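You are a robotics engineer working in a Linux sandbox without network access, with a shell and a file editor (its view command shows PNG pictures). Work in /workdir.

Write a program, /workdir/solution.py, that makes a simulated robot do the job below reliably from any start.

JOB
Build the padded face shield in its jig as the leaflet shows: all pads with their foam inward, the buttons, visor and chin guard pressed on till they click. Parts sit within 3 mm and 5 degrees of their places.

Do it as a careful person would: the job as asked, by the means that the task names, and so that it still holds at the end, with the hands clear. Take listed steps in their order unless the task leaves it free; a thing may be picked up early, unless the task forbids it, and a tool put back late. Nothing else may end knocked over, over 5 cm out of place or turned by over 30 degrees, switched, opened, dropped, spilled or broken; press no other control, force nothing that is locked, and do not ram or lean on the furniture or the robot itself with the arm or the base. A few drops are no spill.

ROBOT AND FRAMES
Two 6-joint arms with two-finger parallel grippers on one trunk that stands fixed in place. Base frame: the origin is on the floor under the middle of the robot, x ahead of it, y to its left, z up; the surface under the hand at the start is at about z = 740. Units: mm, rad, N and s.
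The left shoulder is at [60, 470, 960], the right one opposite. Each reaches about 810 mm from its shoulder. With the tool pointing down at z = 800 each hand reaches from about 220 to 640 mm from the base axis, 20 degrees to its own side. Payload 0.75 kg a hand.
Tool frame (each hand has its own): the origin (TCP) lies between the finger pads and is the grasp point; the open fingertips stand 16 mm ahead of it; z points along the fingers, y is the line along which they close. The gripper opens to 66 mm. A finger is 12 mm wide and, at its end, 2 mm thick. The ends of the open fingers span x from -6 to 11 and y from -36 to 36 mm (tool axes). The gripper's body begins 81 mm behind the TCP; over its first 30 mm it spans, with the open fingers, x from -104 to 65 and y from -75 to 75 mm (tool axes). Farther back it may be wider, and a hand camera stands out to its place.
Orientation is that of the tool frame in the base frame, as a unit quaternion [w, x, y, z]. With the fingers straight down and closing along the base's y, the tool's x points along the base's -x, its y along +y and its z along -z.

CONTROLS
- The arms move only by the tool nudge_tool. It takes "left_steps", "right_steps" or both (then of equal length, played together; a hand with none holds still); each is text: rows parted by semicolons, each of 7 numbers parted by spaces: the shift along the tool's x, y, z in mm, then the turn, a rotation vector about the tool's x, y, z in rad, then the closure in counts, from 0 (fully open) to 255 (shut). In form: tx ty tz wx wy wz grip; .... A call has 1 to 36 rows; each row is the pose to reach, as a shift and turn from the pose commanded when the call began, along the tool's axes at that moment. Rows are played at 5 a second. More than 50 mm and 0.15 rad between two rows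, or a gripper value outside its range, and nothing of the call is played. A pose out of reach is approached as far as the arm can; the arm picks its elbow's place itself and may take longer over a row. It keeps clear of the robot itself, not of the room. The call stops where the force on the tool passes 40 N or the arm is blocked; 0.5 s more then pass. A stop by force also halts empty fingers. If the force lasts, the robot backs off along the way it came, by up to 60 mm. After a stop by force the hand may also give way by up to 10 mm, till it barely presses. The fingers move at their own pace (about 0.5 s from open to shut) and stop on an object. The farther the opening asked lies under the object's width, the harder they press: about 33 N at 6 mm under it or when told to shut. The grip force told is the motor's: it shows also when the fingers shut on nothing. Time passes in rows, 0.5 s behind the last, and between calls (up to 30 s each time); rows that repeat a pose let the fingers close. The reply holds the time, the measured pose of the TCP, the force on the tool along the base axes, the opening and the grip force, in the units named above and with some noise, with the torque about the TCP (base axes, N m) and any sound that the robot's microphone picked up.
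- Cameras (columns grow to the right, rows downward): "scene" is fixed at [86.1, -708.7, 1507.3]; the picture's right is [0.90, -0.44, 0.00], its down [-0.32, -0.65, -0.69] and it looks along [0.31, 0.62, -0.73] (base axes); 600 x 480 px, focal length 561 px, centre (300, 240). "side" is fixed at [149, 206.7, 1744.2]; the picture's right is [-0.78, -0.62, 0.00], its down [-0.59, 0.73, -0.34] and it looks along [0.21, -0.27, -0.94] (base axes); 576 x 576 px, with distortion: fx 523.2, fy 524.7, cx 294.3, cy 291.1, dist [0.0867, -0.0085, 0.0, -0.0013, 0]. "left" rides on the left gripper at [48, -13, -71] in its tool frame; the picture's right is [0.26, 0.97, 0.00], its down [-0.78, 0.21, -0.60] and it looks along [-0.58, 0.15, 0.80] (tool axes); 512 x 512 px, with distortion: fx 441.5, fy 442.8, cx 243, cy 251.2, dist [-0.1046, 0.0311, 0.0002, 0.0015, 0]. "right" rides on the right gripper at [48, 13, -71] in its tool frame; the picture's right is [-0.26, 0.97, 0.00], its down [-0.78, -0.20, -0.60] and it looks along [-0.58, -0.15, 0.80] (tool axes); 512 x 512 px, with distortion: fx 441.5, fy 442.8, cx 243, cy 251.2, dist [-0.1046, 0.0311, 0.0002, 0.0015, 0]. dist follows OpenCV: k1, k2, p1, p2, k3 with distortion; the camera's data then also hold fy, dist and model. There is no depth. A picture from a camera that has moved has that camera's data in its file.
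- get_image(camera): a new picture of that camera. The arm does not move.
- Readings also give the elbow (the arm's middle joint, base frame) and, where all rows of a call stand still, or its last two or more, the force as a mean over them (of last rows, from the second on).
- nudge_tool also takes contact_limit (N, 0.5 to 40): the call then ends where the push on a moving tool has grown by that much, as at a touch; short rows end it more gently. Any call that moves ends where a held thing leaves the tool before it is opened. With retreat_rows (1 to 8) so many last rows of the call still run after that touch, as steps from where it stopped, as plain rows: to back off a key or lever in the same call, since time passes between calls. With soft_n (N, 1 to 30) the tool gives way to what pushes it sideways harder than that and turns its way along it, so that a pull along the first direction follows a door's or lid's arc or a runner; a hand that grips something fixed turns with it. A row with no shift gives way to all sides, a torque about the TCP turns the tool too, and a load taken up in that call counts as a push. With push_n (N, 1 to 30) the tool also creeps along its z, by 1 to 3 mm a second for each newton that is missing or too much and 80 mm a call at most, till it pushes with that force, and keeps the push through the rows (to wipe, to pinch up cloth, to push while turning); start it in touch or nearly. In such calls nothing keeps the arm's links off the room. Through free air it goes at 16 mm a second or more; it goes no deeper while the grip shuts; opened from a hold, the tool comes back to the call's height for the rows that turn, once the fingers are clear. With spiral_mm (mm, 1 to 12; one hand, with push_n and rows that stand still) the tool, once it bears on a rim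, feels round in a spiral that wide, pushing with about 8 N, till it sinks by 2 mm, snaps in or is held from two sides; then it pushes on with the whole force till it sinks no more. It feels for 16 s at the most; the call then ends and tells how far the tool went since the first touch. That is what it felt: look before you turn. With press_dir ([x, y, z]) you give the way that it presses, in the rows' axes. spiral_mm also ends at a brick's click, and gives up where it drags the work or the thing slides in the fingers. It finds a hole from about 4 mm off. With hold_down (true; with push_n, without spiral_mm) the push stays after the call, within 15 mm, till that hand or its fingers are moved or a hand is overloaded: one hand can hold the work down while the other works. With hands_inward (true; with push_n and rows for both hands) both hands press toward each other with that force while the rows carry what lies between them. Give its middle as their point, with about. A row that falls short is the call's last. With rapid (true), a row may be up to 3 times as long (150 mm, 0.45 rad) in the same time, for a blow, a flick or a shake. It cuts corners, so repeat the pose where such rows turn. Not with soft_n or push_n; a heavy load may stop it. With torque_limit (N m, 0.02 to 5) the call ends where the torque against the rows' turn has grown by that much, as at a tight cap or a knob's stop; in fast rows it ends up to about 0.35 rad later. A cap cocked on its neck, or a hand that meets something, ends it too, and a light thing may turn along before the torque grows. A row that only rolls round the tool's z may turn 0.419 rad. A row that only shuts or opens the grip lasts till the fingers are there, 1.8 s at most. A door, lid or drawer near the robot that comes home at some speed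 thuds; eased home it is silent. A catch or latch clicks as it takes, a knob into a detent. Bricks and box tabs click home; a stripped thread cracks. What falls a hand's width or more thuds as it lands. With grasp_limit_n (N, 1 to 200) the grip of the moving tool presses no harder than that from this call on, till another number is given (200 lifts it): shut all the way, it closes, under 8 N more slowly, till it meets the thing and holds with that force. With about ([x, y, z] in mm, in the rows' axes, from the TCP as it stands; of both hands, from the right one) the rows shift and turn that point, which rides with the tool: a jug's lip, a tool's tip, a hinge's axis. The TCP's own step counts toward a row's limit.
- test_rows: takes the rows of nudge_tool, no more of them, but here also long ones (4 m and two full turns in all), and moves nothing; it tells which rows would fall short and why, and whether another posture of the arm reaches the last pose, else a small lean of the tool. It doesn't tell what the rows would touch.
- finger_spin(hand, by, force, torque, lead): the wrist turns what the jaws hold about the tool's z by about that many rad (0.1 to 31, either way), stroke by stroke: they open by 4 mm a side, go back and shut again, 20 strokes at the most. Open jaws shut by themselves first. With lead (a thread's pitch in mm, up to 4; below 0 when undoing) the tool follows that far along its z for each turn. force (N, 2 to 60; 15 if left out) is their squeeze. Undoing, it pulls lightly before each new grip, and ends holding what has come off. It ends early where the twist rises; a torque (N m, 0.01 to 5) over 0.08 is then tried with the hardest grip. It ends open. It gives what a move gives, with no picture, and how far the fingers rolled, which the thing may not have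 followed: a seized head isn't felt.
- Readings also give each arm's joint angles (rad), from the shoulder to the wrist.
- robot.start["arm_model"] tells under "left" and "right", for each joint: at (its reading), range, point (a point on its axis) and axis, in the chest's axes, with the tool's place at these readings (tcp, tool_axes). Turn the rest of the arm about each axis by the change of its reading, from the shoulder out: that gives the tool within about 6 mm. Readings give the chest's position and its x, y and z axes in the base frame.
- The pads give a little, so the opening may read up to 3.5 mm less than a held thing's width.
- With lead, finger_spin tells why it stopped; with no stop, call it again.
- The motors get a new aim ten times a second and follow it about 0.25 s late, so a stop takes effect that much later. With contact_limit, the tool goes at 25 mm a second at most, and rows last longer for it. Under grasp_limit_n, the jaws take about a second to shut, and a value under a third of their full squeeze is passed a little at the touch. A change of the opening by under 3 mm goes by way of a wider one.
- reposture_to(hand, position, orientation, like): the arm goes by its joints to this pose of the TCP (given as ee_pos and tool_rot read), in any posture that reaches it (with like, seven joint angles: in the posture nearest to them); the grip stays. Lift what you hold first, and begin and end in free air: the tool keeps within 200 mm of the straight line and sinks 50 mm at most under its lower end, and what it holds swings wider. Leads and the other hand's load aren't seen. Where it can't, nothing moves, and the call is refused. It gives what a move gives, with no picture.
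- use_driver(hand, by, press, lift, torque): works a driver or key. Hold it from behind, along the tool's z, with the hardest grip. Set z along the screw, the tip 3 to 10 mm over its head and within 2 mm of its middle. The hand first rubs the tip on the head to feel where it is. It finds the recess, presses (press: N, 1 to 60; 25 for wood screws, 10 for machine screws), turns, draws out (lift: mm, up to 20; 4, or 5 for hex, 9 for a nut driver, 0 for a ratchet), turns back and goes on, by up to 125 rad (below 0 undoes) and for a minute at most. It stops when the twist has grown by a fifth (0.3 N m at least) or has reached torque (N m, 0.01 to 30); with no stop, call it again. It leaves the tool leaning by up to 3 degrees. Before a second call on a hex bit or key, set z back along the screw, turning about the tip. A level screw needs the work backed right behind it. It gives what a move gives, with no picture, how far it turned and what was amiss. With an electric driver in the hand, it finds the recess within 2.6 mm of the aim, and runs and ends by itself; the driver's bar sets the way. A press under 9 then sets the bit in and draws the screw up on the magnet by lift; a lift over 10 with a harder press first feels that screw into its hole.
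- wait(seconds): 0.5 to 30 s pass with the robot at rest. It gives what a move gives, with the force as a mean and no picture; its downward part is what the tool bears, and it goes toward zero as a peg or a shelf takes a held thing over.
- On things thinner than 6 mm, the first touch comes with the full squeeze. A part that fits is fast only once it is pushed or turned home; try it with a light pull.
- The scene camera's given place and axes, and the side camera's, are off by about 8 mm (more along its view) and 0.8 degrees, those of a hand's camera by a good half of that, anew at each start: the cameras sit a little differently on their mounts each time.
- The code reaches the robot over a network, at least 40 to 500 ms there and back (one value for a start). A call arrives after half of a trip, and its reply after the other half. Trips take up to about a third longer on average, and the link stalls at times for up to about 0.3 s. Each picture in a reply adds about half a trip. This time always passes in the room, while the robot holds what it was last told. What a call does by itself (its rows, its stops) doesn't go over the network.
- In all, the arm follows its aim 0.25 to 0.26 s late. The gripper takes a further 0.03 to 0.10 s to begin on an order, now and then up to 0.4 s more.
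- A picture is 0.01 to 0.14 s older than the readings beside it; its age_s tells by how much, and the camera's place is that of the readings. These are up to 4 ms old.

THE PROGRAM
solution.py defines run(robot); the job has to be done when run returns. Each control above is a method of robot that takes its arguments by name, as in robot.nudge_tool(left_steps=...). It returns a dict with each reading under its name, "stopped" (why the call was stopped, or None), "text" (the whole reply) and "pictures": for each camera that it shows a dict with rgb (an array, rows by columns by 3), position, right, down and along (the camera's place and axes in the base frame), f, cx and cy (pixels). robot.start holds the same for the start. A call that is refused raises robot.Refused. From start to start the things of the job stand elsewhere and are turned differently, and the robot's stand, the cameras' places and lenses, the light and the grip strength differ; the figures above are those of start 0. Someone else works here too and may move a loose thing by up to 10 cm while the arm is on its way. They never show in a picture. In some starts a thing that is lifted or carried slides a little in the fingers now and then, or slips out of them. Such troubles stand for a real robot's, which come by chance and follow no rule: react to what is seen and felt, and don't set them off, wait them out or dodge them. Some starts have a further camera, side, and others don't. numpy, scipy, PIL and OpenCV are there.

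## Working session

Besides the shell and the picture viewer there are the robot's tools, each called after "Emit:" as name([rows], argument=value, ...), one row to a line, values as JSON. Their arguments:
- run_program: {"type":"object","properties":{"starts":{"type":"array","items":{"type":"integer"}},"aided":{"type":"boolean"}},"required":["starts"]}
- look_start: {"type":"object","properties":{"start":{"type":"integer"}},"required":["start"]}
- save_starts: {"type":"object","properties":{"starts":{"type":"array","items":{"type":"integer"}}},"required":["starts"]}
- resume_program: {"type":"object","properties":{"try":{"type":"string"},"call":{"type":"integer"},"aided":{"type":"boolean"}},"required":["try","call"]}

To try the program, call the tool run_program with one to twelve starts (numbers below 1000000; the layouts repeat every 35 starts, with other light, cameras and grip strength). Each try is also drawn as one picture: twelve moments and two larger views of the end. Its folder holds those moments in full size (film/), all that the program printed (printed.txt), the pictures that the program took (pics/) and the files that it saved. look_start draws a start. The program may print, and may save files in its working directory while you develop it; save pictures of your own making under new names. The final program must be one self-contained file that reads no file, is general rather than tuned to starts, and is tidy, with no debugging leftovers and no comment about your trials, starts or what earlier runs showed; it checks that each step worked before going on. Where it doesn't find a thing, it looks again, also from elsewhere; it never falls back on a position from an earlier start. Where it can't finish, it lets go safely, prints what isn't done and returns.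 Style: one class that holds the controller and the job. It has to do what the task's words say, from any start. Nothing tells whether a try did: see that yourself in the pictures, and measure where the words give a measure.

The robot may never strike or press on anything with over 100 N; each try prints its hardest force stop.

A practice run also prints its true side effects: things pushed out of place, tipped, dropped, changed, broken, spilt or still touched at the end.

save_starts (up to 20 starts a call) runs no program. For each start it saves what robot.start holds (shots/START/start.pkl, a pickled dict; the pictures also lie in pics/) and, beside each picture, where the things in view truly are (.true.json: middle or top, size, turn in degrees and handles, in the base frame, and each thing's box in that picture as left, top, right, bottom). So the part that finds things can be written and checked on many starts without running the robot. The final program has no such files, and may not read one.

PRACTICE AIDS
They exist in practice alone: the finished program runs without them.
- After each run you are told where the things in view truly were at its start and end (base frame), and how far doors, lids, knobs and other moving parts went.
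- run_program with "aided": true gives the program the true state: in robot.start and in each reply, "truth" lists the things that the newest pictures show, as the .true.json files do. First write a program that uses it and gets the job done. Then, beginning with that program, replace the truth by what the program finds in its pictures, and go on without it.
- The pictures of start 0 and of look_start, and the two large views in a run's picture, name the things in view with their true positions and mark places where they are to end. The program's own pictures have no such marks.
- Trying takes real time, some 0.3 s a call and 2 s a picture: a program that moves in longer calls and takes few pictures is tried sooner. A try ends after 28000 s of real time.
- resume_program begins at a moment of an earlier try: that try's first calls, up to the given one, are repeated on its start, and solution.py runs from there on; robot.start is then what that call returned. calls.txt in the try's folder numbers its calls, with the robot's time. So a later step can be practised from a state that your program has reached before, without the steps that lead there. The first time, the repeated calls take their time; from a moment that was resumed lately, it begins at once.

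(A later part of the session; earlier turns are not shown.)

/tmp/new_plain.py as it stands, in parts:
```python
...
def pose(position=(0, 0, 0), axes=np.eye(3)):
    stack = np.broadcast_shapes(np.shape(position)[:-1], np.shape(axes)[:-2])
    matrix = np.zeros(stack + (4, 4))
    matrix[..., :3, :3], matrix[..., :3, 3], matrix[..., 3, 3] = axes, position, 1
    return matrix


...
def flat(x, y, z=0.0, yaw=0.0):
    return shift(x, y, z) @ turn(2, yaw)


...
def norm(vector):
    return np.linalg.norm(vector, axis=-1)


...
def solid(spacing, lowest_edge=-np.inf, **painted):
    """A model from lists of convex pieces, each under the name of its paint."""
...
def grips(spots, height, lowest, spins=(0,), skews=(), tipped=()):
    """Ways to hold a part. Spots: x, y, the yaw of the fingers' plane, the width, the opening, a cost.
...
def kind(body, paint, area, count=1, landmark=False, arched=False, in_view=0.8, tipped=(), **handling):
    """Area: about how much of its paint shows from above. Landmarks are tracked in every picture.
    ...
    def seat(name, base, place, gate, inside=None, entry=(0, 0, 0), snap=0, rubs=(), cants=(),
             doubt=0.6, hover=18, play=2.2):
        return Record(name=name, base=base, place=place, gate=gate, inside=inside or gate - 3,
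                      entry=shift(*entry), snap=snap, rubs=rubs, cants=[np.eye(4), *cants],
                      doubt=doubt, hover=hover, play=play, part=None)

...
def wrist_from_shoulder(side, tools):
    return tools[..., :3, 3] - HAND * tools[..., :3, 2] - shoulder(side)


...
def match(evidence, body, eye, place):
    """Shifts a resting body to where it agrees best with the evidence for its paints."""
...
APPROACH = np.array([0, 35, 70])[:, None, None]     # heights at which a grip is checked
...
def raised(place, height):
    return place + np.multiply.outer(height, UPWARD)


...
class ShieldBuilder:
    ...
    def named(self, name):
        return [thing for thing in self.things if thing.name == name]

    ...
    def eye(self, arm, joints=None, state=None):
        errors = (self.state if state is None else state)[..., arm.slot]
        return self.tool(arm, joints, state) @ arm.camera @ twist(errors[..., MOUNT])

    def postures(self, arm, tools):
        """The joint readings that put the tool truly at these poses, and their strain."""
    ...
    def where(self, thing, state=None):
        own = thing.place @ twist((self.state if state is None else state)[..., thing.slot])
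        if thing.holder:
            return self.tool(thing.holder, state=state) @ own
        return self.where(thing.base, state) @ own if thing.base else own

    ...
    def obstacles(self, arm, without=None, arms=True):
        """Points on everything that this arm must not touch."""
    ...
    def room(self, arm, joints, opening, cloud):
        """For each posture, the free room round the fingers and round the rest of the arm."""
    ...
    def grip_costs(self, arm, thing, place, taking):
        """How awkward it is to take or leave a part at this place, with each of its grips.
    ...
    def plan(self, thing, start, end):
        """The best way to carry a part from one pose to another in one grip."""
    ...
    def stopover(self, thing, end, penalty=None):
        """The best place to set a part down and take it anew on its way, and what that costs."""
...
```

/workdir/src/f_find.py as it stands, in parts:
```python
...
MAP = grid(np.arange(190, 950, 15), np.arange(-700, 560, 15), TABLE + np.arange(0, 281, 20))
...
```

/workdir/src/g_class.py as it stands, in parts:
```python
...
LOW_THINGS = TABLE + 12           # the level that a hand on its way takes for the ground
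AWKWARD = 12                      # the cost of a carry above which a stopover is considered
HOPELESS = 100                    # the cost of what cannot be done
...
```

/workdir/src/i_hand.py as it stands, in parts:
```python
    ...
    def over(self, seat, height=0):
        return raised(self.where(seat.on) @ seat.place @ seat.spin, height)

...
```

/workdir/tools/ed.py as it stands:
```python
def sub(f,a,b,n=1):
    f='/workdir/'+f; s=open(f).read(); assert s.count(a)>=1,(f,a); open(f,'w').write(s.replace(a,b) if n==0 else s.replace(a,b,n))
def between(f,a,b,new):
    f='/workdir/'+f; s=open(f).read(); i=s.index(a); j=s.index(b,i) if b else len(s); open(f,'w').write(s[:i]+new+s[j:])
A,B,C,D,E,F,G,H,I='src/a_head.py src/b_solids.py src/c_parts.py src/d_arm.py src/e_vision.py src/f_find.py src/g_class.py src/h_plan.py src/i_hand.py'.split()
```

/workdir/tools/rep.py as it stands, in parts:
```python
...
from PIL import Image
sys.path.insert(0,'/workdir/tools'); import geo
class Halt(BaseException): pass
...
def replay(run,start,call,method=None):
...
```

```bash
cd /workdir; sed -n 1,152p src/c_parts.py
```

```text
# ---------------------------------------------------------------- the jig and the parts

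PLATE = 8.0                       # thickness of the jig's plate
RADIUS = 96.4                     # of the frame's channel and the chin guard
PIN, BEND, BROW = np.array([(-68.0, 72.0), (33.9, 72.0), (76.0, 30.0)])
DIAGONAL = (BEND + BROW) / 2
STRAP_BACK = -37.9
CLIP_ROOF = 13.9                  # the height in a pad at which it rests on the band
END_FOR_END = shift(0, 0, 160) @ turn(0, np.pi)     # turns the visor on its head


def jig_solid():
    def guide(x, y, yaw):
        profile = ((0, 0), (0, 3.2), (2.8, 7.4), (8.7, 7.4), (8.7, 0))
        points = [(a, b, z) for a, z in profile for b in (-6.9, 6.9)]
        return carry(flat(x, y, PLATE, yaw), points)

    support = block((-115.4, 21.15, PLATE), (-99.7, 28.85, PLATE + 7.8), 1.3)
    return solid(2.0, lowest_edge=3.0, board=[block((-122.5, -110, 0), (122.5, 110, PLATE), 1.5)],
                 red=[guide(103.7, 0, 0)]
                 + mirrored([guide(-37.5, 74.5, np.pi / 2), guide(-77.9, 72, np.pi), support]))


def nubs(middle, way, top):
    """The two stops on a band between which a pad sits."""
    return [bar(middle + side * 7.9 * unit(way), middle + side * 11.8 * unit(way), 3.3, top - 1,
                top + 2.8) for side in (-1, 1)]


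def frame_solid():
    def strut(start, angle):
        return bar(start, (4 + 94.4 * np.cos(angle), 94.4 * np.sin(angle)), 3.6, 0, 8.1)

    half = [bar((-54.4, 72), BEND, 3.3, 0, 16), bar(PIN, (-52.4, 72), 3.3, 0, 7.8),
            bar(BEND, BROW, 3.3, 0, 16), *nubs(DIAGONAL, BROW - BEND, 16),
            *nubs(np.array([4.0, 72.0]), BEND - PIN, 16), strut(BEND, 1.177), strut(BROW, 0.394),
            lathe(PIN, ((6.5, 0), (7.3, 0.8), (7.3, 7), (6.5, 7.8))),
            lathe(PIN, ((2.8, 3), (2.8, 25.6), (1.6, 26.8)), 12),
            carry(flat(4, 0, 0, 1.221), block((RADIUS - 3.6, 1.35, 0), (RADIUS + 3.7, 4.2, 11.2)))]
    channel = [piece for radii, top in (((-3.6, -2.6), 17.3), ((2.4, 3.5), 13.4), ((-3, 3), 3))
               for piece in arc(np.add(radii, RADIUS), (0, top), 1.221, 10, 4)]
    brow = [bar(BROW * (1, -1), BROW, 3.3, 0, 16), *nubs(BROW * (1, 0), BROW * (0, 1), 16)]
    return solid(2.0, blue=mirrored(half) + brow + channel)


def strap_solid():
    ring, bend = np.array([0.0, 72.0]), np.array([STRAP_BACK, 33.0])
    half = [bar(ring + 5 * unit(bend - ring), bend, 3.2, 0, 11.8), lathe(ring, ((7.3, 0), (7.3, 12)))]
    back = [bar(bend * (1, -1), bend, 3.2, 0, 11.8), *nubs(bend * (1, 0), ring, 11.8)]
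    return solid(1.5, green=mirrored(half) + back)


def pad_solid(half_length, paint):
    """The clip's middle is the origin; the foam is on the +y side."""
    clip = [block((-6.8, -3.9, CLIP_ROOF), (6.8, 3.9, 17.6), 0.45),
            block((-6.8, 1.9, 0), (6.8, 3.9, 16)), block((-6.8, -3.9, 4), (6.8, -1.9, 16))]
    foam = [block((-half_length, 3.9, 0), (half_length, 14, 17), 2.05)]
    return solid(1.0, white=clip, **{paint: foam})


def button_solid():
    return solid(1.0, red=[lathe((0, 0), ((8.5, 0), (8.5, 12), (7.7, 12.8)), 40)])


def visor_solid():
    return solid(3.0, glass=arc((95.4, 96.6), (-0.3, 160.3), 1.222, 30, -RADIUS))


def guard_solid():
    return solid(1.5, orange=arc((RADIUS - 3.86, RADIUS + 3.86), (0, 14.9), 0.733, 6, -RADIUS))


def grips(spots, height, lowest, spins=(0,), skews=(), tipped=()):
    """Ways to hold a part. Spots: x, y, the yaw of the fingers' plane, the width, the opening, a cost.

    The fingers lean about their closing line, pass through the spot at this height and end just
    above the lowest level. A round part may be held at any of the spins about its axis. A light
    part may be taken askew at its first spot: the fingers turn it square as they close.
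    Tipped: spots at which it is taken when it lies on its +y side.
    """
    rows = np.array([(*spot, roll, flip, lean) for roll, group in ((0, spots), (np.pi / 2, tipped))
                     for spot in group for flip in (0, np.pi)
                     for lean in np.radians(np.arange(-49, 50, 7))])
    x, y, yaw, width, opening, cost, roll, flip, lean = rows.T
    beyond = (height - lowest - 5 * np.abs(np.sin(lean))) / np.cos(lean)
    tools = (shift(x, y, height) @ turn(0, roll) @ turn(2, yaw + flip + np.c_[[*spins, *skews]])
             @ turn(1, np.pi + lean) @ shift(-3, 0, beyond - 16))
    return Record(tools=tools, square=len(spins), width=width, opening=opening,
                  cost=cost + (lean / 0.6) ** 2, skew_cost=np.where(width == width[0], 5, np.inf))


def on_arc(angles, radius, width, opening, cost=0):
    return [(radius * np.cos(a) - RADIUS, radius * np.sin(a), a + np.pi / 2, width, opening,
             cost + 3 * a * a) for a in angles]


def both_sides(spots):
    return spots + [(x, -y, -yaw, *rest) for x, y, yaw, *rest in spots]


def kind(body, paint, area, count=1, landmark=False, arched=False, in_view=0.8, tipped=(), **handling):
    """Area: about how much of its paint shows from above. Landmarks are tracked in every picture.

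    Tipped: how else than upright it may come to rest when it falls.
    """
    return Record(solid=body, paint=paint, area=area, count=count, landmark=landmark, arched=arched,
                  in_view=in_view, rests=[np.eye(4), *tipped], **handling)


def pad_kind(half_length, paint, count):
    """It is held across its clip or by the ends of its foam. If it falls, it may lie on the foam."""
    ends = (np.pi / 2, 2 * half_length, 2 * half_length + 12)
    return kind(pad_solid(half_length, paint), paint, 28 * half_length, count,
                tipped=[shift(0, -9, 14) @ turn(0, -np.pi / 2)], keys=[(-7, 0, 3), (7, 0, 3)],
                grips=grips([(0, 5, 0, 18, 30, 0), (0, 11.5, *ends, 2)], 11, 4, skews=(-0.3, 0.3),
                            tipped=[(0, 5.5, *ends, 20), (0, -4.3, np.pi / 2, 13.6, 24, 36)]))


def visor_kind():
    """It is held by its top. If it falls, it may lie on its back, and is then taken by any corner."""
    top = grips(on_arc(np.linspace(-0.9, 0.9, 7), 96, 1.5, 22) + on_arc((-1.1, 1.1), 96, 1.5, 22, 20),
                150, 141)
    both = Record(tools=np.hstack([top.tools, END_FOR_END @ top.tools]), square=1, skew_cost=np.inf,
                  width=np.tile(top.width, 2), opening=np.tile(top.opening, 2),
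                  cost=np.tile(top.cost, 2))
    return kind(visor_solid(), "glass", 11000, arched=True, grips=both,
                tipped=[shift(-80, 0, 0) @ turn(1, np.pi / 2)],
                keys=[(0, 0, 0), (-63, 90, 0), (-63, -90, 0)])


def part_kinds():
    """For each kind: its model, how it may be held, and the points that have to meet their places."""
    frame_spots = both_sides([(x, 72, 0, 3.3, 18, 1) for x in (-16, 4, 20)]
                             + [(*DIAGONAL, -np.pi / 4, 3.3, 14, 0)]) + [(76, 0, np.pi / 2, 3.3, 14, 0)]
    strap_spots = both_sides([(-20, 51.4, 0.8, 3.2, 18, 1), (STRAP_BACK, 0, np.pi / 2, 3.2, 18, 0)])[:3]
    return {
        "jig": kind(jig_solid(), "board", 45000, landmark=True, in_view=0.6),
        "frame": kind(frame_solid(), "blue", 4000, landmark=True, grips=grips(frame_spots, 10, 3),
                      keys=[(104, 0, 0), (-68, 72, 0), (-68, -72, 0)]),
        "strap": kind(strap_solid(), "green", 1400, landmark=True, in_view=0.9,
                      grips=grips(strap_spots, 8, 2),
                      keys=[(0, 72, 0), (0, -72, 0), (STRAP_BACK, 0, 0)]),
        "button": kind(button_solid(), "red", 330, 2, keys=[(0, 0, 0)],
                       grips=grips([(0, 0, 0, 17, 30, 0)], 8, 2.5, np.arange(6) * np.pi / 6)),
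        "wide pad": pad_kind(18, "black", 4),
        "temple pad": pad_kind(12, "yellow", 2),
        "visor": visor_kind(),
        "chin guard": kind(guard_solid(), "orange", 1900, arched=True, in_view=0.9,
                           grips=grips(on_arc(np.linspace(-0.61, 0.61, 6), 95.7, 7.7, 22), 9, 2.5),
                           keys=[(0, 0, 0), (-25, 64, 0), (-25, -64, 0)])}
```

```bash
cd /workdir; cat > /tmp/t209.py <<'E'
import sys; sys.path.insert(0,'/workdir/tools')
from rep import *
import copy
np.set_printoptions(precision=2, suppress=True, linewidth=180)
b,G=replay(48,209,112,'stopover')
st=dict(state=b.state,spread=b.spread,tops=b.tops,clutter=b.clutter,things=[(t.name,t.slot,t.place,t.base and t.base.name,t.fitted) for t in b.things],arms=[{k:v for k,v in a.__dict__.items() if k not in('view','load')} for a in b.arms])
pickle.dump(st,open('/tmp/s209.pkl','wb'))
E
time python3 /tmp/t209.py; sed -n 1,44p src/h_survey.py; sed -n 1,100p src/a_head.py
```

```text
    # ------------------------------------------------------------ finding things

    def has_gone(self, arm, thing):
        """Whether the picture shows the ground where a thing which could not be tracked should be."""
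        paint, chart = PAINTS.index(thing.kind.paint), read_chart(arm.view, self.bodies(arm))
        own = draw([(thing.solid, inverse(self.eye(arm)) @ self.where(thing))]) == paint
        sight = own & chart.clear & (chart.expected == paint)
        bare = (chart.shows[WOOD] | chart.shows[BOARD]) & ~chart.shows[paint]
        if sight.sum() <= 0.3 * own.sum() or bare[sight].mean() < 0.25:
            return False
        return not self.refind(arm, thing, planar(3, 0.05)) and bare[sight].mean() > 0.45

    def add(self, arm, name, place, unseen):
        """Takes in a thing that was sighted, in the stead of an unseen one that it must be."""
        reach = 45 if len(self.named(name)) < self.kinds[name].count else np.inf
        gaps = [(norm((self.where(thing) - place)[:3, 3]), index)
                for index, thing in enumerate(unseen) if thing.name == name]
        if gaps and min(gaps)[0] < reach:
            self.forget(unseen.pop(min(gaps)[1]))
        if len(self.named(name)) < self.kinds[name].count:
            if name in self.fallen:
                thing = self.new_thing(name, place, 4 * ASTRAY)
            else:
                thing = self.new_thing(name, on_table(place), planar(100, 0.5))
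            if not self.track(arm, thing, search=SEARCH):
                self.forget(thing)

    def scan(self, arm):
        """Takes a picture, forgets what has gone, finds what is new, and maps the free table."""
        things = sorted(self.things, key=lambda thing: -thing.kind.area)
        unseen = []
        for thing, seen in zip(things, self.look(arm, *things)):
            if not (seen or thing.fitted or thing.holder or thing.name == "jig"):
                if seen is False and self.has_gone(arm, thing):
                    self.forget(thing)
                else:
                    unseen.append(thing)
        for name, kind in self.kinds.items():
            if len(self.named(name)) < kind.count or name in (thing.name for thing in unseen):
                bodies, rests = self.bodies(arm), kind.rests[:None if name in self.fallen else 1]
                for place, sure in sightings(arm.view, read_chart(arm.view, bodies), kind,
                                             self.eye(arm), bodies, rests):
                    if sure:
"""Builds the padded face shield in its jig with two arms and their hand cameras.

The arms are soft and their readings are off, so everything is measured in pictures: models of the
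parts are fitted to the edges that the hand cameras see, and one Kalman filter holds the errors of
the arms and cameras together with the poses of the parts.  Lengths are in mm, angles in rad.
"""

import contextlib
import functools
import itertools
from types import SimpleNamespace as Record

import cv2
import numpy as np
from scipy import ndimage
from scipy.spatial import ConvexHull, cKDTree
from scipy.spatial.transform import Rotation

TABLE = 740.0


# ---------------------------------------------------------------- poses (4 x 4, single or stacked)

def pose(position=(0, 0, 0), axes=np.eye(3)):
    stack = np.broadcast_shapes(np.shape(position)[:-1], np.shape(axes)[:-2])
    matrix = np.zeros(stack + (4, 4))
    matrix[..., :3, :3], matrix[..., :3, 3], matrix[..., 3, 3] = axes, position, 1
    return matrix


def shift(x, y, z):
    return pose(np.stack(np.broadcast_arrays(x, y, z), -1))


def turn(axis, angle):
    """A pure turn about axis 0, 1 or 2."""
    i, j = (axis + 1) % 3, (axis + 2) % 3
    matrix = np.tile(np.eye(4), np.shape(angle) + (1, 1))
    matrix[..., i, i] = matrix[..., j, j] = np.cos(angle)
    matrix[..., j, i], matrix[..., i, j] = np.sin(angle), -np.sin(angle)
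    return matrix


def flat(x, y, z=0.0, yaw=0.0):
    return shift(x, y, z) @ turn(2, yaw)


def inverse(matrix):
    axes = np.swapaxes(matrix[..., :3, :3], -1, -2)
    return pose(-(axes @ matrix[..., :3, 3:])[..., 0], axes)


def twist(vector):
    """The pose given by a shift and a rotation vector."""
    vector = np.array(vector, float)
    axes = Rotation.from_rotvec(vector[..., 3:].reshape(-1, 3)).as_matrix()
    return pose(vector[..., :3], axes.reshape(vector.shape[:-1] + (3, 3)))


def untwist(matrix):
    turns = Rotation.from_matrix(matrix[..., :3, :3].reshape(-1, 3, 3)).as_rotvec()
    return np.concatenate([matrix[..., :3, 3], turns.reshape(matrix.shape[:-2] + (3,))], -1)


def adjoint(matrix):
    """Takes a small twist about this pose to the frame that the pose is given in."""
    axes = matrix[:3, :3]
    return np.block([[axes, np.cross(matrix[:3, 3], axes.T).T], [np.zeros((3, 3)), axes]])


def carry(matrix, points):
    """Rows of points, moved by a pose."""
    axes = np.swapaxes(matrix[..., :3, :3], -1, -2)
    return np.asarray(points, float) @ axes + matrix[..., None, :3, 3]


def heading(matrix):
    return np.arctan2(matrix[..., 1, 0], matrix[..., 0, 0])


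def tilt(matrix):
    return np.arccos(np.clip(matrix[..., 2, 2], -1, 1))


def norm(vector):
    return np.linalg.norm(vector, axis=-1)


def unit(vector):
    return vector / (norm(vector)[..., None] + 1e-12)


def dot(a, b):
    return np.einsum("...i,...i", a, b)


def grid(*axes):
    return np.stack(np.meshgrid(*axes, indexing="ij"), -1)


real	0m41.303s
user	1m11.295s
sys	0m1.441s
```

```bash
cd /workdir; cat > /tmp/ld.py <<'E'
import pickle,numpy as np,sys,types,glob,os
np.set_printoptions(precision=2, suppress=True, linewidth=200)
def code():
    G={}; src=''.join(open(f).read() for f in sorted(glob.glob('/workdir/src/[a-y]*.py'))); exec(compile(src,'sol','exec'),G); return G
def load(G,f):
    st=pickle.load(open(f,'rb')); B=G['ShieldBuilder']; b=B.__new__(B); R=G['Record']
    b.kinds=G['part_kinds'](); b.state,b.spread,b.tops,b.clutter=st['state'],st['spread'],st['tops'],st['clutter']
    b.arms=[R(**a,load=None,view=None) for a in st['arms']]; b.seats=G['leaflet_steps'](); b.setbacks=0; b.chance=np.random.default_rng(0); b.leads={}; b.fallen=set(); b.snaps=0
    b.things=[R(name=n,slot=s,place=p,base=base,fitted=f,holder=None,kind=b.kinds[n],solid=b.kinds[n].solid,stopovers=0,tries=0,fell_over=False) for n,s,p,base,f in st['things']]
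    for t in b.things: t.base=b.named(t.base)[0] if t.base else None
    return b
E
cat > /tmp/a209.py <<'E'
exec(open('/tmp/ld.py').read())
G=code(); b=load(G,'/tmp/s209.pkl'); globals().update({k:v for k,v in G.items() if not k.startswith('__')})
t=b.named('strap')[0]; P=b.where(t); print(P)
g=t.kind.grips
for arm in b.arms:
    j,c=b.postures(arm,raised(P@g.tools,APPROACH)); c=c.max(0)[0]
    far=norm(wrist_from_shoulder(arm.side,P@g.tools))[0]
    print(arm.name,'min far',far.min(),'finite',np.isfinite(c).sum())
    cloud=b.obstacles(arm,without=t,arms=False)
    for i in np.argsort(far)[:14]:
        f,bk=b.room(arm,j[:,0,i],18,cloud); f2,bk2=b.room(arm,j[:,0,i],18,b.clutter)
        print(i,i//30,(i%30)//15,(i%15)*7-49,'far %.0f'%far[i],'cost %.1f'%c[i],j[0,0,i],f,bk,f2,bk2)
c=b.clutter; m=(abs(c[:,0]-680)<90)&(abs(c[:,1]-75)<130); 
cells=MAP[:,:,0]; xs=cells[:,0,0]; ys=cells[0,:,1]
ix=(xs>560)&(xs<800); iy=(ys>-80)&(ys<260)
print(ys[iy].astype(int)); 
for x,row in zip(xs[ix],b.tops[ix][:,iy]): print(int(x),(row-740).astype(int))
E
python3 /tmp/a209.py; grep -n "MAP\b\|ROOF\|def clutter_points" -A0 src/*.py | head -20; sed -n '/def clutter_points/,/^$/p' src/f_find.py
```

```text
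[[  0.99  -0.15   0.   680.32]
 [  0.15   0.99  -0.    72.88]
 [ -0.     0.     1.   740.03]
 [  0.     0.     0.     1.  ]]
left min far 599.635076698848 finite 0
89 2 1 49 far 600 cost inf [0.62 1.35 0.49 0.04 0.47 3.  ] [17.74 30.   30.  ] [-15.29  19.71  30.  ] [30. 30. 30.] [-15.29  19.71  30.  ]
60 2 0 -49 far 603 cost inf [ 0.62  1.37  0.44  0.07  0.5  -0.16] [23.56 30.   30.  ] [10.06 30.   30.  ] [30. 30. 30.] [10.06 30.   30.  ]
44 1 0 49 far 613 cost inf [0.39 1.38 0.44 0.9  1.02 1.63] [30. 30. 30.] [-14.01  20.19  30.  ] [30. 30. 30.] [-14.01  20.19  30.  ]
45 1 1 -49 far 615 cost inf [ 0.4   1.37  0.44  0.91  1.03 -1.5 ] [30. 30. 30.] [11.5 30.  30. ] [30. 30. 30.] [11.5 30.  30. ]
88 2 1 42 far 616 cost inf [0.62 1.35 0.44 0.04 0.66 3.01] [20.41 30.   30.  ] [ 3.13 30.   30.  ] [30. 30. 30.] [ 3.13 30.   30.  ]
61 2 0 -42 far 620 cost inf [ 0.62  1.34  0.44  0.06  0.66 -0.15] [23.31 30.   30.  ] [22.67 30.   30.  ] [30. 30. 30.] [22.67 30.   30.  ]
43 1 0 42 far 621 cost inf [0.42 1.35 0.44 0.74 1.05 1.76] [30. 30. 30.] [ 3.55 30.   30.  ] [30. 30. 30.] [ 3.55 30.   30.  ]
46 1 1 -42 far 623 cost inf [ 0.42  1.34  0.44  0.75  1.06 -1.38] [30. 30. 30.] [23.03 30.   30.  ] [30. 30. 30.] [23.03 30.   30.  ]
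42 1 0 35 far 631 cost inf [0.44 1.32 0.44 0.59 1.1  1.87] [30. 30. 30.] [20.81 30.   30.  ] [30. 30. 30.] [20.81 30.   30.  ]
47 1 1 -35 far 634 cost inf [ 0.45  1.31  0.44  0.6   1.11 -1.27] [30. 30. 30.] [30. 30. 30.] [30. 30. 30.] [30. 30. 30.]
87 2 1 35 far 634 cost inf [0.62 1.32 0.44 0.03 0.81 3.01] [18.59 30.   30.  ] [21.04 30.   30.  ] [30. 30. 30.] [21.04 30.   30.  ]
62 2 0 -35 far 639 cost inf [ 0.62  1.31  0.44  0.05  0.81 -0.15] [19.78 30.   30.  ] [22.58 30.   30.  ] [30. 30. 30.] [30. 30. 30.]
41 1 0 28 far 643 cost inf [0.47 1.3  0.44 0.46 1.16 1.96] [30. 30. 30.] [30. 30. 30.] [30. 30. 30.] [30. 30. 30.]
48 1 1 -28 far 646 cost inf [ 0.48  1.29  0.44  0.46  1.17 -1.18] [30. 30. 30.] [30. 30. 30.] [30. 30. 30.] [30. 30. 30.]
right min far 681.3028051616681 finite 0
29 0 1 49 far 681 cost inf [0.74 1.35 0.46 0.35 0.48 2.69] [13.27 30.   30.  ] [-12.69   1.78  30.  ] [30. 30. 30.] [-6.42 24.3  30.  ]
0 0 0 -49 far 685 cost inf [ 0.75  1.34  0.46  0.34  0.49 -0.44] [14.55 30.   30.  ] [-1.85 22.07 30.  ] [30. 30. 30.] [18.61 30.   30.  ]
28 0 1 42 far 697 cost inf [0.75 1.32 0.46 0.25 0.62 2.78] [ 7.87 30.   30.  ] [-0.82 12.12 30.  ] [30. 30. 30.] [ 9.7 30.  30. ]
1 0 0 -42 far 701 cost inf [ 0.75  1.32  0.46  0.24  0.63 -0.35] [ 6.27 30.   30.  ] [ 5.35 30.   30.  ] [30. 30. 30.] [28.73 30.   30.  ]
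27 0 1 35 far 716 cost inf [0.76 1.3  0.46 0.18 0.76 2.84] [ 0.14 23.62 30.  ] [11.54 30.   30.  ] [30. 30. 30.] [25.5 30.  30. ]
59 1 1 49 far 719 cost inf [0.56 1.35 0.46 0.9  1.09 1.63] [-2.14 16.78 30.  ] [-11.01   3.39  30.  ] [30. 30. 30.] [-2.94 26.19 30.  ]
30 1 0 -49 far 720 cost inf [ 0.56  1.34  0.46  0.9   1.09 -1.5 ] [-2.95 15.14 30.  ] [ 0.49 21.02 30.  ] [30. 30. 30.] [21.64 30.   30.  ]
2 0 0 -35 far 720 cost inf [ 0.76  1.29  0.46  0.18  0.77 -0.3 ] [ 2.11 22.3  30.  ] [13.14 30.   30.  ] [30. 30. 30.] [30. 30. 30.]
58 1 1 42 far 724 cost inf [0.58 1.32 0.46 0.76 1.11 1.73] [-2.82 12.31 30.  ] [-4.24 13.68 30.  ] [30. 30. 30.] [11.54 30.   30.  ]
31 1 0 -42 far 726 cost inf [ 0.59  1.31  0.46  0.75  1.11 -1.4 ] [-2.83 10.69 30.  ] [ 6.59 30.   30.  ] [30. 30. 30.] [30. 30. 30.]
57 1 1 35 far 732 cost inf [0.6  1.3  0.46 0.62 1.14 1.82] [-4.51 10.56 30.  ] [ 5.71 30.   30.  ] [30. 30. 30.] [26.24 30.   30.  ]
32 1 0 -35 far 734 cost inf [ 0.61  1.29  0.46  0.61  1.14 -1.31] [-3.84  8.64 30.  ] [12.86 30.   30.  ] [30. 30. 30.] [30. 30. 30.]
26 0 1 28 far 737 cost inf [0.76 1.28 0.46 0.13 0.9  2.88] [ 1.03 22.14 30.  ] [18.6 30.  30. ] [30. 30. 30.] [30. 30. 30.]
56 1 1 28 far 741 cost inf [0.63 1.28 0.46 0.48 1.18 1.9 ] [-3.34  8.04 30.  ] [17.23 30.   30.  ] [30. 30. 30.] [30. 30. 30.]
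[-70 -55 -40 -25 -10   5  20  35  50  65  80  95 110 125 140 155 170 185 200 215 230 245]
565 [0 0 0 0 0 0 0 0 0 0 0 0 0 0 0 0 0 0 0 0 0 0]
580 [0 0 0 0 0 0 0 0 0 0 0 0 0 0 0 0 0 0 0 0 0 0]
595 [0 0 0 0 0 0 0 0 0 0 0 0 0 0 0 0 0 0 0 0 0 0]
610 [0 0 0 0 0 0 0 0 0 0 0 0 0 0 0 0 0 0 0 0 0 0]
625 [0 0 0 0 0 0 0 0 0 0 0 0 0 0 0 0 0 0 0 0 0 0]
640 [0 0 0 0 0 0 0 0 0 0 0 0 0 0 0 0 0 0 0 0 0 0]
655 [0 0 0 0 0 0 0 0 0 0 0 0 0 0 0 0 0 0 0 0 0 0]
670 [0 0 0 0 0 0 0 0 0 0 0 0 0 0 0 0 0 0 0 0 0 0]
685 [0 0 0 0 0 0 0 0 0 0 0 0 0 0 0 0 0 0 0 0 0 0]
700 [280 280 280   0   0   0   0   0   0   0   0   0   0   0   0   0   0   0   0   0   0   0]
715 [280 280 280 280 280 280 280 280 280 280   0   0   0   0   0   0   0   0   0   0   0   0]
730 [280 280 280 280 280 280 280 280 280 280 280 280 280 280 280 280   0   0   0   0   0   0]
745 [280 280 280 280 280 280 280 280 280 280 280 280 280 280 280 280   0   0   0   0   0   0]
760 [280 280 280 280 280 280 280 280 280 280 280 280 280 280 280 280   0   0   0   0   0   0]
775 [280 280 280 280 280 280 280 280 280 280 280 280 280 280 280 280   0   0   0   0   0   0]
790 [280 280 280 280 280 280 280 280 280 280 280 280 280 280 280 280 280   0 280   0   0   0]
src/c_parts.py:8:CLIP_ROOF = 13.9                  # the height in a pad at which it rests on the band
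--
src/c_parts.py:55:    clip = [block((-6.8, -3.9, CLIP_ROOF), (6.8, 3.9, 17.6), 0.45),
--
src/c_parts.py:170:        corners = {end: shift(6.8 * end, 0, CLIP_ROOF) for end in (-1, 1)}
--
src/c_parts.py:173:        return seat(name, base, flat(*middle, band - CLIP_ROOF, yaw), 9.9,
--
src/f_find.py:134:MAP = grid(np.arange(190, 950, 15), np.arange(-700, 560, 15), TABLE + np.arange(0, 281, 20))
src/f_find.py:135:ROOF = grid(np.arange(210, 900, 25), np.arange(-690, 520, 25), [TABLE + 165]).reshape(-1, 3)
--
src/f_find.py:138:def clutter_points(tops):
--
src/f_find.py:148:    levels = MAP[..., 2]
src/f_find.py:149:    return MAP[(levels > TABLE) & (levels <= tops[..., None]) & (levels > lowest[..., None] - 20)]
--
src/g_class.py:73:        self.tops, self.clutter = MAP[..., -1, 2], np.zeros((0, 3))
--
src/g_class.py:408:            clouds.append(ROOF)
--
def clutter_points(tops):
    """Points on whatever may stand on the table, from the levels above which it was seen to be free.
```

```bash
cd /workdir; cat > /tmp/mv.py <<'E'
import glob,re,numpy as np
rows=[]
for f in sorted(glob.glob('runs/0[2-4]*_start*/trace.txt')):
    run=int(f[5:8])
    if run in (34,35,36,37,38,40,41,42,44,45,46): continue
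    L=open(f).read().split('\n'); pos={}
    for i,l in enumerate(L):
        m=re.match(r'\s+#(\d+) forget (.*?) \[\s*(\S+)\s+(\S+?)\s*\]',l)
        if m:
            name=m[2]; p=np.array([float(m[3]),float(m[4])])
            for l2 in L[i+1:i+60]:
                k=re.match(r'\s+#(\d+) new '+name+r' \((\S+) (\S+) (\S+)',l2)
                if k:
                    q=np.array([float(k[2]),float(k[3])])
                    d=lambda p:min(np.hypot(p[0]-60,p[1]-470),np.hypot(p[0]-60,p[1]+470))
                    if np.linalg.norm(p-q)>20: rows.append((f[5:-10],name,p.round(),q.round(),round(np.linalg.norm(p-q)),round(d(p)),round(d(q))))
                    break
for r in rows: print(*r)
print(len(rows))
E
python3 /tmp/mv.py | awk '{print}' | cut -c1-100; ls shots | wc -l
```

```text
026_start0 wide pad [ 530. -224.] [ 457. -245.] 75 530 456
026_start0 wide pad [ 457. -246.] [ 530. -226.] 76 456 530
026_start0 wide pad [ 531. -224.] [ 454. -249.] 81 531 452
026_start0 wide pad [ 446. -189.] [ 530. -226.] 92 478 530
026_start0 wide pad [ 456. -250.] [ 530. -226.] 78 453 530
026_start0 wide pad [ 466. -252.] [ 443. -184.] 71 461 478
026_start0 wide pad [ 529. -223.] [ 480. -252.] 57 530 473
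027_start0 button [ 280. -346.] [ 256. -314.] 41 252 251
027_start5 wide pad [ 396. -468.] [ 366. -448.] 36 336 307
027_start5 wide pad [ 367. -447.] [ 396. -468.] 36 308 336
027_start5 frame [461. 290.] [375. 264.] 90 440 376
028_start10 wide pad [340.  50.] [387. 120.] 85 505 479
028_start20 wide pad [ 421. -313.] [ 680. -251.] 266 394 657
028_start20 wide pad [ 421. -315.] [ 500. -142.] 190 393 549
028_start20 wide pad [371. -39.] [ 680. -253.] 375 532 657
028_start3 wide pad [ 553. -340.] [ 502. -394.] 74 510 449
028_start4 wide pad [341.  -9.] [ 325. -107.] 99 540 450
028_start6 button [ 302. -143.] [ 282. -224.] 84 407 331
028_start8 wide pad [ 431. -159.] [ 447. -231.] 74 484 455
031_start11 temple pad [ 381. -421.] [ 441. -408.] 61 325 386
031_start15 frame [287. 431.] [305. 371.] 62 230 264
033_start102 wide pad [ 268. -428.] [ 352. -391.] 91 212 302
033_start117 chin guard [ 450. -357.] [ 392. -320.] 69 406 364
039_start142 temple pad [ 423. -135.] [ 350. -128.] 73 494 448
039_start149 strap [575. 263.] [619. 255.] 45 555 599
047_start157 frame [316. 296.] [416. 243.] 113 310 422
047_start163 wide pad [ 461. -249.] [ 388. -189.] 95 458 431
047_start172 chin guard [ 423. -269.] [ 472. -288.] 52 415 450
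048_start187 strap [585. 283.] [509. 261.] 79 557 495
048_start193 temple pad [ 525. -169.] [ 470. -218.] 74 554 481
048_start200 strap [574. 185.] [608. 119.] 74 588 651
048_start205 wide pad [539. -17.] [76.  0.] 463 659 470
048_start208 wide pad [250. -68.] [ 283. -149.] 87 444 391
048_start209 strap [615. 114.] [680.  73.] 77 659 736
34
36
```

```bash
cd /workdir; ls shots | tr '\n' ' '; ls shots/0 shots/0/pics; python3 - <<'E'
import json,glob
f=glob.glob('/workdir/shots/34/pics/*scene*.true.json')[0]
d=json.load(open(f)); print(type(d)); 
for t in (d if isinstance(d,list) else d['things'])[:20]: print({k:v for k,v in t.items() if k not in('box','handles')})
E
cat > /tmp/reach.py <<'E'
exec(open('/tmp/ld.py').read())
G=code(); b=load(G,'/tmp/s209.pkl'); globals().update({k:v for k,v in G.items() if not k.startswith('__')})
b.state[:]=0; b.clutter=np.zeros((0,3))+0; 
vis=b.named('visor')[0]; vis.place=flat(300,-900,740)
ths={n:b.named(n)[0] for n in ('strap','chin guard','wide pad','temple pad','button','visor','frame')}
arm=b.arms[1]
for n,t in ths.items():
    b.things=[t] + ([vis] if n!='visor' else [])
    if n!='visor': vis.place=flat(300,900,740)
    mid=(t.solid.hull.corners.min(0)+t.solid.hull.corners.max(0))/2*(1,1,0)
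    out=[]
    for yaw in np.radians(np.arange(0,181,15)):
        lo,hi=550,900
        for _ in range(7):
            m=(lo+hi)/2; P=flat(60+m,-470,740,yaw)@pose(-mid)
            if np.isfinite(b.grip_costs(arm,t,P,True)[0].min()): lo=m
            else: hi=m
        out.append(int(lo))
    print(n.ljust(11),out)
E
python3 /tmp/reach.py
```

```text
0 1 10 11 12 13 14 15 16 17 18 19 2 20 21 22 23 24 25 26 27 28 29 3 30 31 32 33 34 35 4 5 6 7 8 9 shots/0:
pics
start.pkl

shots/0/pics:
000_left.json
000_left.png
000_left.true.json
000_right.json
000_right.png
000_right.true.json
000_scene.json
000_scene.png
000_scene.true.json
000_side.json
000_side.png
000_side.true.json
<class 'dict'>
{'name': 'shield frame', 'centre': [442.0, 212.0, 753.0], 'size': [191.0, 179.0, 27.0], 'yaw': -3.0, 'tilt': 0, 'foot_top_z': [740.0, 767.0]}
{'name': 'back strap', 'centre': [620.0, 119.0, 747.0], 'size': [159.0, 47.0, 15.0], 'yaw': -83.0, 'tilt': 0, 'foot_top_z': [740.0, 755.0]}
{'name': 'wide pad', 'centre': [596.0, -240.0, 749.0], 'size': [36.0, 18.0, 18.0], 'yaw': -90.0, 'tilt': 0, 'foot_top_z': [740.0, 757.0]}
{'name': 'wide pad', 'centre': [411.0, -524.0, 749.0], 'size': [36.0, 18.0, 18.0], 'yaw': 167.0, 'tilt': 0, 'foot_top_z': [740.0, 757.0]}
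{'name': 'wide pad', 'centre': [312.0, -416.0, 749.0], 'size': [36.0, 18.0, 18.0], 'yaw': -178.0, 'tilt': 0, 'foot_top_z': [740.0, 757.0]}
{'name': 'wide pad', 'centre': [502.0, -247.0, 749.0], 'size': [36.0, 18.0, 18.0], 'yaw': 73.0, 'tilt': 0, 'foot_top_z': [740.0, 757.0]}
{'name': 'temple pad', 'centre': [313.0, -487.0, 749.0], 'size': [24.0, 18.0, 18.0], 'yaw': 55.0, 'tilt': 0, 'foot_top_z': [740.0, 757.0]}
{'name': 'temple pad', 'centre': [447.0, -477.0, 749.0], 'size': [24.0, 18.0, 18.0], 'yaw': -176.0, 'tilt': 0, 'foot_top_z': [740.0, 757.0]}
{'name': 'strap button', 'centre': [314.0, -22.0, 746.0], 'size': [17.0, 17.0, 13.0], 'yaw': 99.0, 'tilt': 0, 'foot_top_z': [740.0, 753.0]}
{'name': 'strap button', 'centre': [264.0, -70.0, 746.0], 'size': [17.0, 17.0, 13.0], 'yaw': 47.0, 'tilt': 0, 'foot_top_z': [740.0, 753.0]}
{'name': 'shield visor', 'centre': [678.0, -453.0, 820.0], 'size': [182.0, 64.0, 160.0], 'yaw': -49.0, 'tilt': 0, 'foot_top_z': [740.0, 900.0]}
{'name': 'chin guard', 'centre': [462.0, -331.0, 747.0], 'size': [134.0, 31.0, 15.0], 'yaw': -175.0, 'tilt': 0, 'foot_top_z': [740.0, 755.0]}
{'name': 'clip packet', 'centre': [410.0, -630.0, 751.0], 'size': [56.0, 40.0, 22.0], 'yaw': -95.0, 'tilt': 0, 'foot_top_z': [740.0, 762.0]}
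{'name': 'ear saver bundle', 'centre': [320.0, -680.0, 750.0], 'size': [120.0, 24.0, 21.0], 'yaw': -86.0, 'tilt': 0, 'foot_top_z': [740.0, 761.0]}
{'name': 'elastic roll', 'centre': [410.0, -730.0, 750.0], 'size': [50.0, 50.0, 20.0], 'yaw': -90.0, 'tilt': 0, 'foot_top_z': [740.0, 760.0]}
{'name': 'pad packet', 'centre': [510.0, -690.0, 751.0], 'size': [80.0, 48.0, 22.0], 'yaw': -95.0, 'tilt': 0, 'foot_top_z': [740.0, 762.0]}
strap       [686, 703, 705, 694, 722, 735, 730, 760, 771, 755, 744, 705, 659]
chin guard  [645, 697, 741, 771, 774, 776, 755, 735, 714, 697, 686, 675, 656]
wide pad    [725, 727, 730, 711, 714, 733, 730, 733, 714, 711, 730, 727, 725]
temple pad  [725, 727, 730, 711, 714, 733, 730, 733, 714, 711, 730, 727, 725]
button      [735, 727, 735, 727, 735, 727, 735, 727, 735, 727, 735, 727, 735]
visor       [722, 768, 793, 807, 796, 779, 763, 746, 733, 719, 711, 703, 703]
frame       [760, 776, 774, 755, 719, 714, 711, 719, 722, 725, 730, 725, 708]
```

```bash
cd /workdir; cat > /tmp/mc.py <<'E'
exec(open('/tmp/ld.py').read())
import json,re,collections
G=code(); b=load(G,'/tmp/s209.pkl'); globals().update({k:v for k,v in G.items() if not k.startswith('__')})
b.state[:]=0
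NAMES={'shield frame':('frame',90),'back strap':('strap',90),'wide pad':('wide pad',180),'temple pad':('temple pad',180),'strap button':('button',0),'shield visor':('visor',90),'chin guard':('chin guard',90)}
ths={n:b.named(n)[0] for n,_ in NAMES.values()}
rng=np.random.default_rng(0); res=collections.defaultdict(list); bad=[]
leaf={}
for s in range(35):
    T=[]
    for f in glob.glob(f'/workdir/shots/{s}/pics/*.true.json'):
        d=json.load(open(f)); d=d if isinstance(d,list) else d['things']
        for t in d:
            if 'centre' in t and not any(u['name']==t['name'] and u['centre']==t['centre'] for u in T): T.append(t)
    cp=[t for t in T if t['name']=='pad packet']
    L=[t for t in T if t['name']=='leaflet']
    if L and cp: print(s,L[0]['centre'],L[0]['size'],L[0]['yaw'],cp[0]['centre'])
    if not cp: continue
    jx,jy=cp[0]['centre'][0]-34,cp[0]['centre'][1]+620
    leaf[s]=(T,jx,jy)
pickle.dump(leaf,open('/tmp/lay.pkl','wb')); print(len(leaf))
E
python3 /tmp/mc.py
```

```text
12 [767.0, 40.0, 873.0] [420.0, 193.0, 265.0] -94.0 [460.0, -640.0, 751.0]
8
```

```bash
cd /workdir; cat > /tmp/mc.py <<'E'
exec(open('/tmp/ld.py').read())
import json,re,collections
G=code(); b=load(G,'/tmp/s209.pkl'); globals().update({k:v for k,v in G.items() if not k.startswith('__')})
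b.state[:]=0; b.clutter=np.zeros((0,3))
NAMES={'shield frame':('frame',90),'back strap':('strap',90),'wide pad':('wide pad',180),'temple pad':('temple pad',180),'strap button':('button',0),'shield visor':('visor',90),'chin guard':('chin guard',90)}
ths={n:b.named(n)[0] for n,_ in NAMES.values()}; vis=ths['visor']
rng=np.random.default_rng(0); res=collections.defaultdict(list); bad=[]
for s in range(35):
    T=[]
    for f in glob.glob(f'/workdir/shots/{s}/pics/*.true.json'):
        d=json.load(open(f)); d=d if isinstance(d,list) else d['things']
        for t in d:
            if t['name'] in NAMES and not any(u['name']==t['name'] and u['centre']==t['centre'] for u in T): T.append(t)
    for t in T:
        n,off=NAMES[t['name']]; th=ths[n]; b.things=[th]+([vis] if n!='visor' else []); vis.place=flat(300,1500,740)
        mid=(th.solid.hull.corners.min(0)+th.solid.hull.corners.max(0))/2*(1,1,0)
        for k in range(12):
            a,r=rng.uniform(0,6.283),rng.uniform(45,100); x,y=t['centre'][0]+r*np.cos(a),t['centre'][1]+r*np.sin(a)
            yaw=np.radians(t['yaw']+off+rng.uniform(-10,10))
            d=min(np.hypot(x-60,y-470),np.hypot(x-60,y+470))
            ok=True
            if d>620 or x<260:
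                P=flat(x,y,740,yaw)@pose(-mid)
                ok=any(np.isfinite(b.grip_costs(arm,th,P,True)[0].min()) for arm in b.arms)
            res[n].append(ok)
            if not ok: bad.append((n,s,int(x),int(y),int(d),int(np.degrees(yaw))))
for n,v in res.items(): print(n,len(v),'%.1f%%'%(100-100*np.mean(v)))
print('all %.1f%%'%(100*len(bad)/sum(map(len,res.values()))))
for n in res: print(n,[r[2:5] for r in bad if r[0]==n][:25])
E
time python3 /tmp/mc.py
```

```text
frame 420 0.0%
strap 420 6.7%
wide pad 1680 4.5%
temple pad 840 3.9%
button 840 2.4%
visor 420 3.8%
chin guard 420 1.4%
all 3.6%
frame []
strap [(706, 145, 723), (752, 188, 748), (779, 222, 761), (773, 199, 762), (690, 123, 719), (736, 236, 715), (802, 324, 756), (787, 400, 730), (667, 103, 708), (688, 116, 721), (715, 111, 747), (681, 100, 722), (679, 89, 727), (689, 57, 752), (745, 146, 757), (727, 124, 751), (720, 110, 752), (648, 41, 727), (783, 346, 733), (782, 337, 734), (765, 344, 716), (787, 370, 734), (670, 115, 706), (639, 44, 719), (663, 44, 738)]
wide pad [(176, 96, 391), (153, 173, 311), (179, 136, 354), (187, -91, 398), (163, -350, 158), (180, -372, 154), (187, -442, 130), (185, 174, 321), (192, 218, 284), (201, 233, 276), (200, 239, 269), (185, 227, 273), (142, -52, 425), (140, -1, 474), (165, -116, 369), (182, -1, 483), (172, -21, 462), (146, -280, 208), (187, -340, 181), (150, -305, 187), (143, -218, 265), (144, -287, 201), (142, -217, 265), (198, -515, 145), (151, -454, 93)]
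temple pad [(187, -153, 341), (191, -387, 154), (194, -355, 176), (201, -443, 143), (757, -153, 766), (746, -109, 775), (780, -165, 782), (755, -208, 743), (205, -459, 145), (773, -239, 749), (182, -139, 352), (743, -250, 717), (671, -113, 708), (744, -190, 739), (156, -156, 327), (183, -137, 354), (155, 153, 330), (166, 91, 393), (157, -171, 313), (151, -171, 312), (162, -84, 398), (175, -214, 280), (696, -140, 716), (692, -148, 709), (662, -25, 748)]
button [(192, -349, 178), (187, -34, 453), (165, 10, 471), (173, -152, 337), (168, -134, 352), (165, -176, 311), (656, -40, 734), (156, -39, 440), (163, 52, 429), (175, 70, 415), (170, -26, 457), (175, 37, 447), (164, 24, 457), (165, 72, 410), (187, 151, 343), (170, 135, 352), (146, 116, 364), (154, 129, 353), (166, -313, 189), (184, -50, 437)]
visor [(701, -156, 713), (684, -80, 735), (688, -78, 740), (671, -30, 753), (716, -103, 752), (682, -82, 733), (727, -153, 738), (713, -140, 732), (685, -50, 753), (698, -147, 715), (751, -148, 762), (727, -122, 753), (756, -163, 761), (728, -99, 763), (700, -23, 780), (707, -26, 784)]
chin guard [(659, 27, 745), (200, -242, 267), (742, -149, 753), (745, -171, 747), (752, -151, 762), (680, -48, 750)]
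real	1m0.715s
user	1m47.771s
sys	0m0.367s
```

```bash
cd /workdir; cp -r src old/src_r048; python3 - <<'E'
exec(open('/workdir/tools/ed.py').read())
sub(C,'''    part may be taken askew at its first spot: the fingers turn it square as they close.
''','''    part may be taken askew with the first spot's opening: the fingers turn it square as they close.
''')
sub(C,'skew_cost=np.where(width == width[0], 5, np.inf))','skew_cost=np.where(opening == opening[0], 5, np.inf))')
sub(C,'''def on_arc(angles''','''def band_grips(spots, height, lowest):
    """A light band is taken askew, with wide open fingers, where it is out of reach otherwise."""
    wide = [(*spot, opening + 16, cost + 20) for *spot, opening, cost in spots]
    return grips(wide + spots, height, lowest, skews=(-0.7, -0.35, 0.35, 0.7))


def on_arc(angles''')
sub(C,'''                      grips=grips(strap_spots, 8, 2),''','''                      grips=band_grips(strap_spots, 8, 2),''')
sub(C,'''grips=grips(on_arc(np.linspace(-0.61, 0.61, 6), 95.7, 7.7, 22), 9, 2.5),''','''grips=band_grips(on_arc(np.linspace(-0.61, 0.61, 6), 95.7, 7.7, 22), 9, 2.5),''')
E
python3 /tmp/reach.py; cat > /tmp/b209.py <<'E'
exec(open('/tmp/ld.py').read())
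import time
G=code(); b=load(G,'/tmp/s209.pkl'); globals().update({k:v for k,v in G.items() if not k.startswith('__')})
t=b.named('strap')[0]; seat=b.seats[1]; seat.on=b.named('frame')[0]; seat.spin=np.eye(4)
t0=time.time(); p=b.plan(t,b.where(t),b.over(seat)); print(p.cost,p.arm.name,p.opening,time.time()-t0)
c,_=b.grip_costs(b.arms[0],t,b.where(t),True); print([(i//30,(i%30)//15,(i%15)*7-49,round(c[i],1)) for i in np.argsort(c)[:8]])
t0=time.time(); print(b.stopover(t,b.over(seat)),time.time()-t0)
E
python3 /tmp/b209.py
```

```text
strap       [725, 730, 741, 738, 744, 738, 768, 782, 774, 760, 744, 735, 703]
chin guard  [727, 741, 763, 774, 776, 776, 782, 782, 755, 725, 711, 705, 697]
wide pad    [725, 727, 730, 711, 714, 733, 730, 733, 714, 711, 730, 727, 725]
temple pad  [725, 727, 730, 711, 714, 733, 730, 733, 714, 711, 730, 727, 725]
button      [735, 727, 735, 727, 735, 727, 735, 727, 735, 727, 735, 727, 735]
visor       [722, 768, 793, 807, 796, 779, 763, 746, 733, 719, 711, 703, 703]
frame       [760, 776, 774, 755, 719, 714, 711, 719, 722, 725, 730, 725, 708]
31.49953375946378 left 34.0 0.44672703742980957
[(np.int64(1), np.int64(1), np.int64(-42), np.float64(18.4)), (np.int64(1), np.int64(1), np.int64(-49), np.float64(21.3)), (np.int64(1), np.int64(0), np.int64(35), np.float64(22.0)), (np.int64(0), np.int64(0), np.int64(-49), np.float64(inf)), (np.int64(0), np.int64(0), np.int64(-21), np.float64(inf)), (np.int64(0), np.int64(0), np.int64(-42), np.float64(inf)), (np.int64(0), np.int64(0), np.int64(-35), np.float64(inf)), (np.int64(0), np.int64(0), np.int64(-28), np.float64(inf))]
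(np.float64(32.39197877769212), array([[ -0.87,   0.5 ,   0.  , 410.81],
       [ -0.5 ,  -0.87,   0.  , 278.92],
       [  0.  ,   0.  ,   1.  , 740.  ],
       [  0.  ,   0.  ,   0.  ,   1.  ]])) 6.8826563358306885
```

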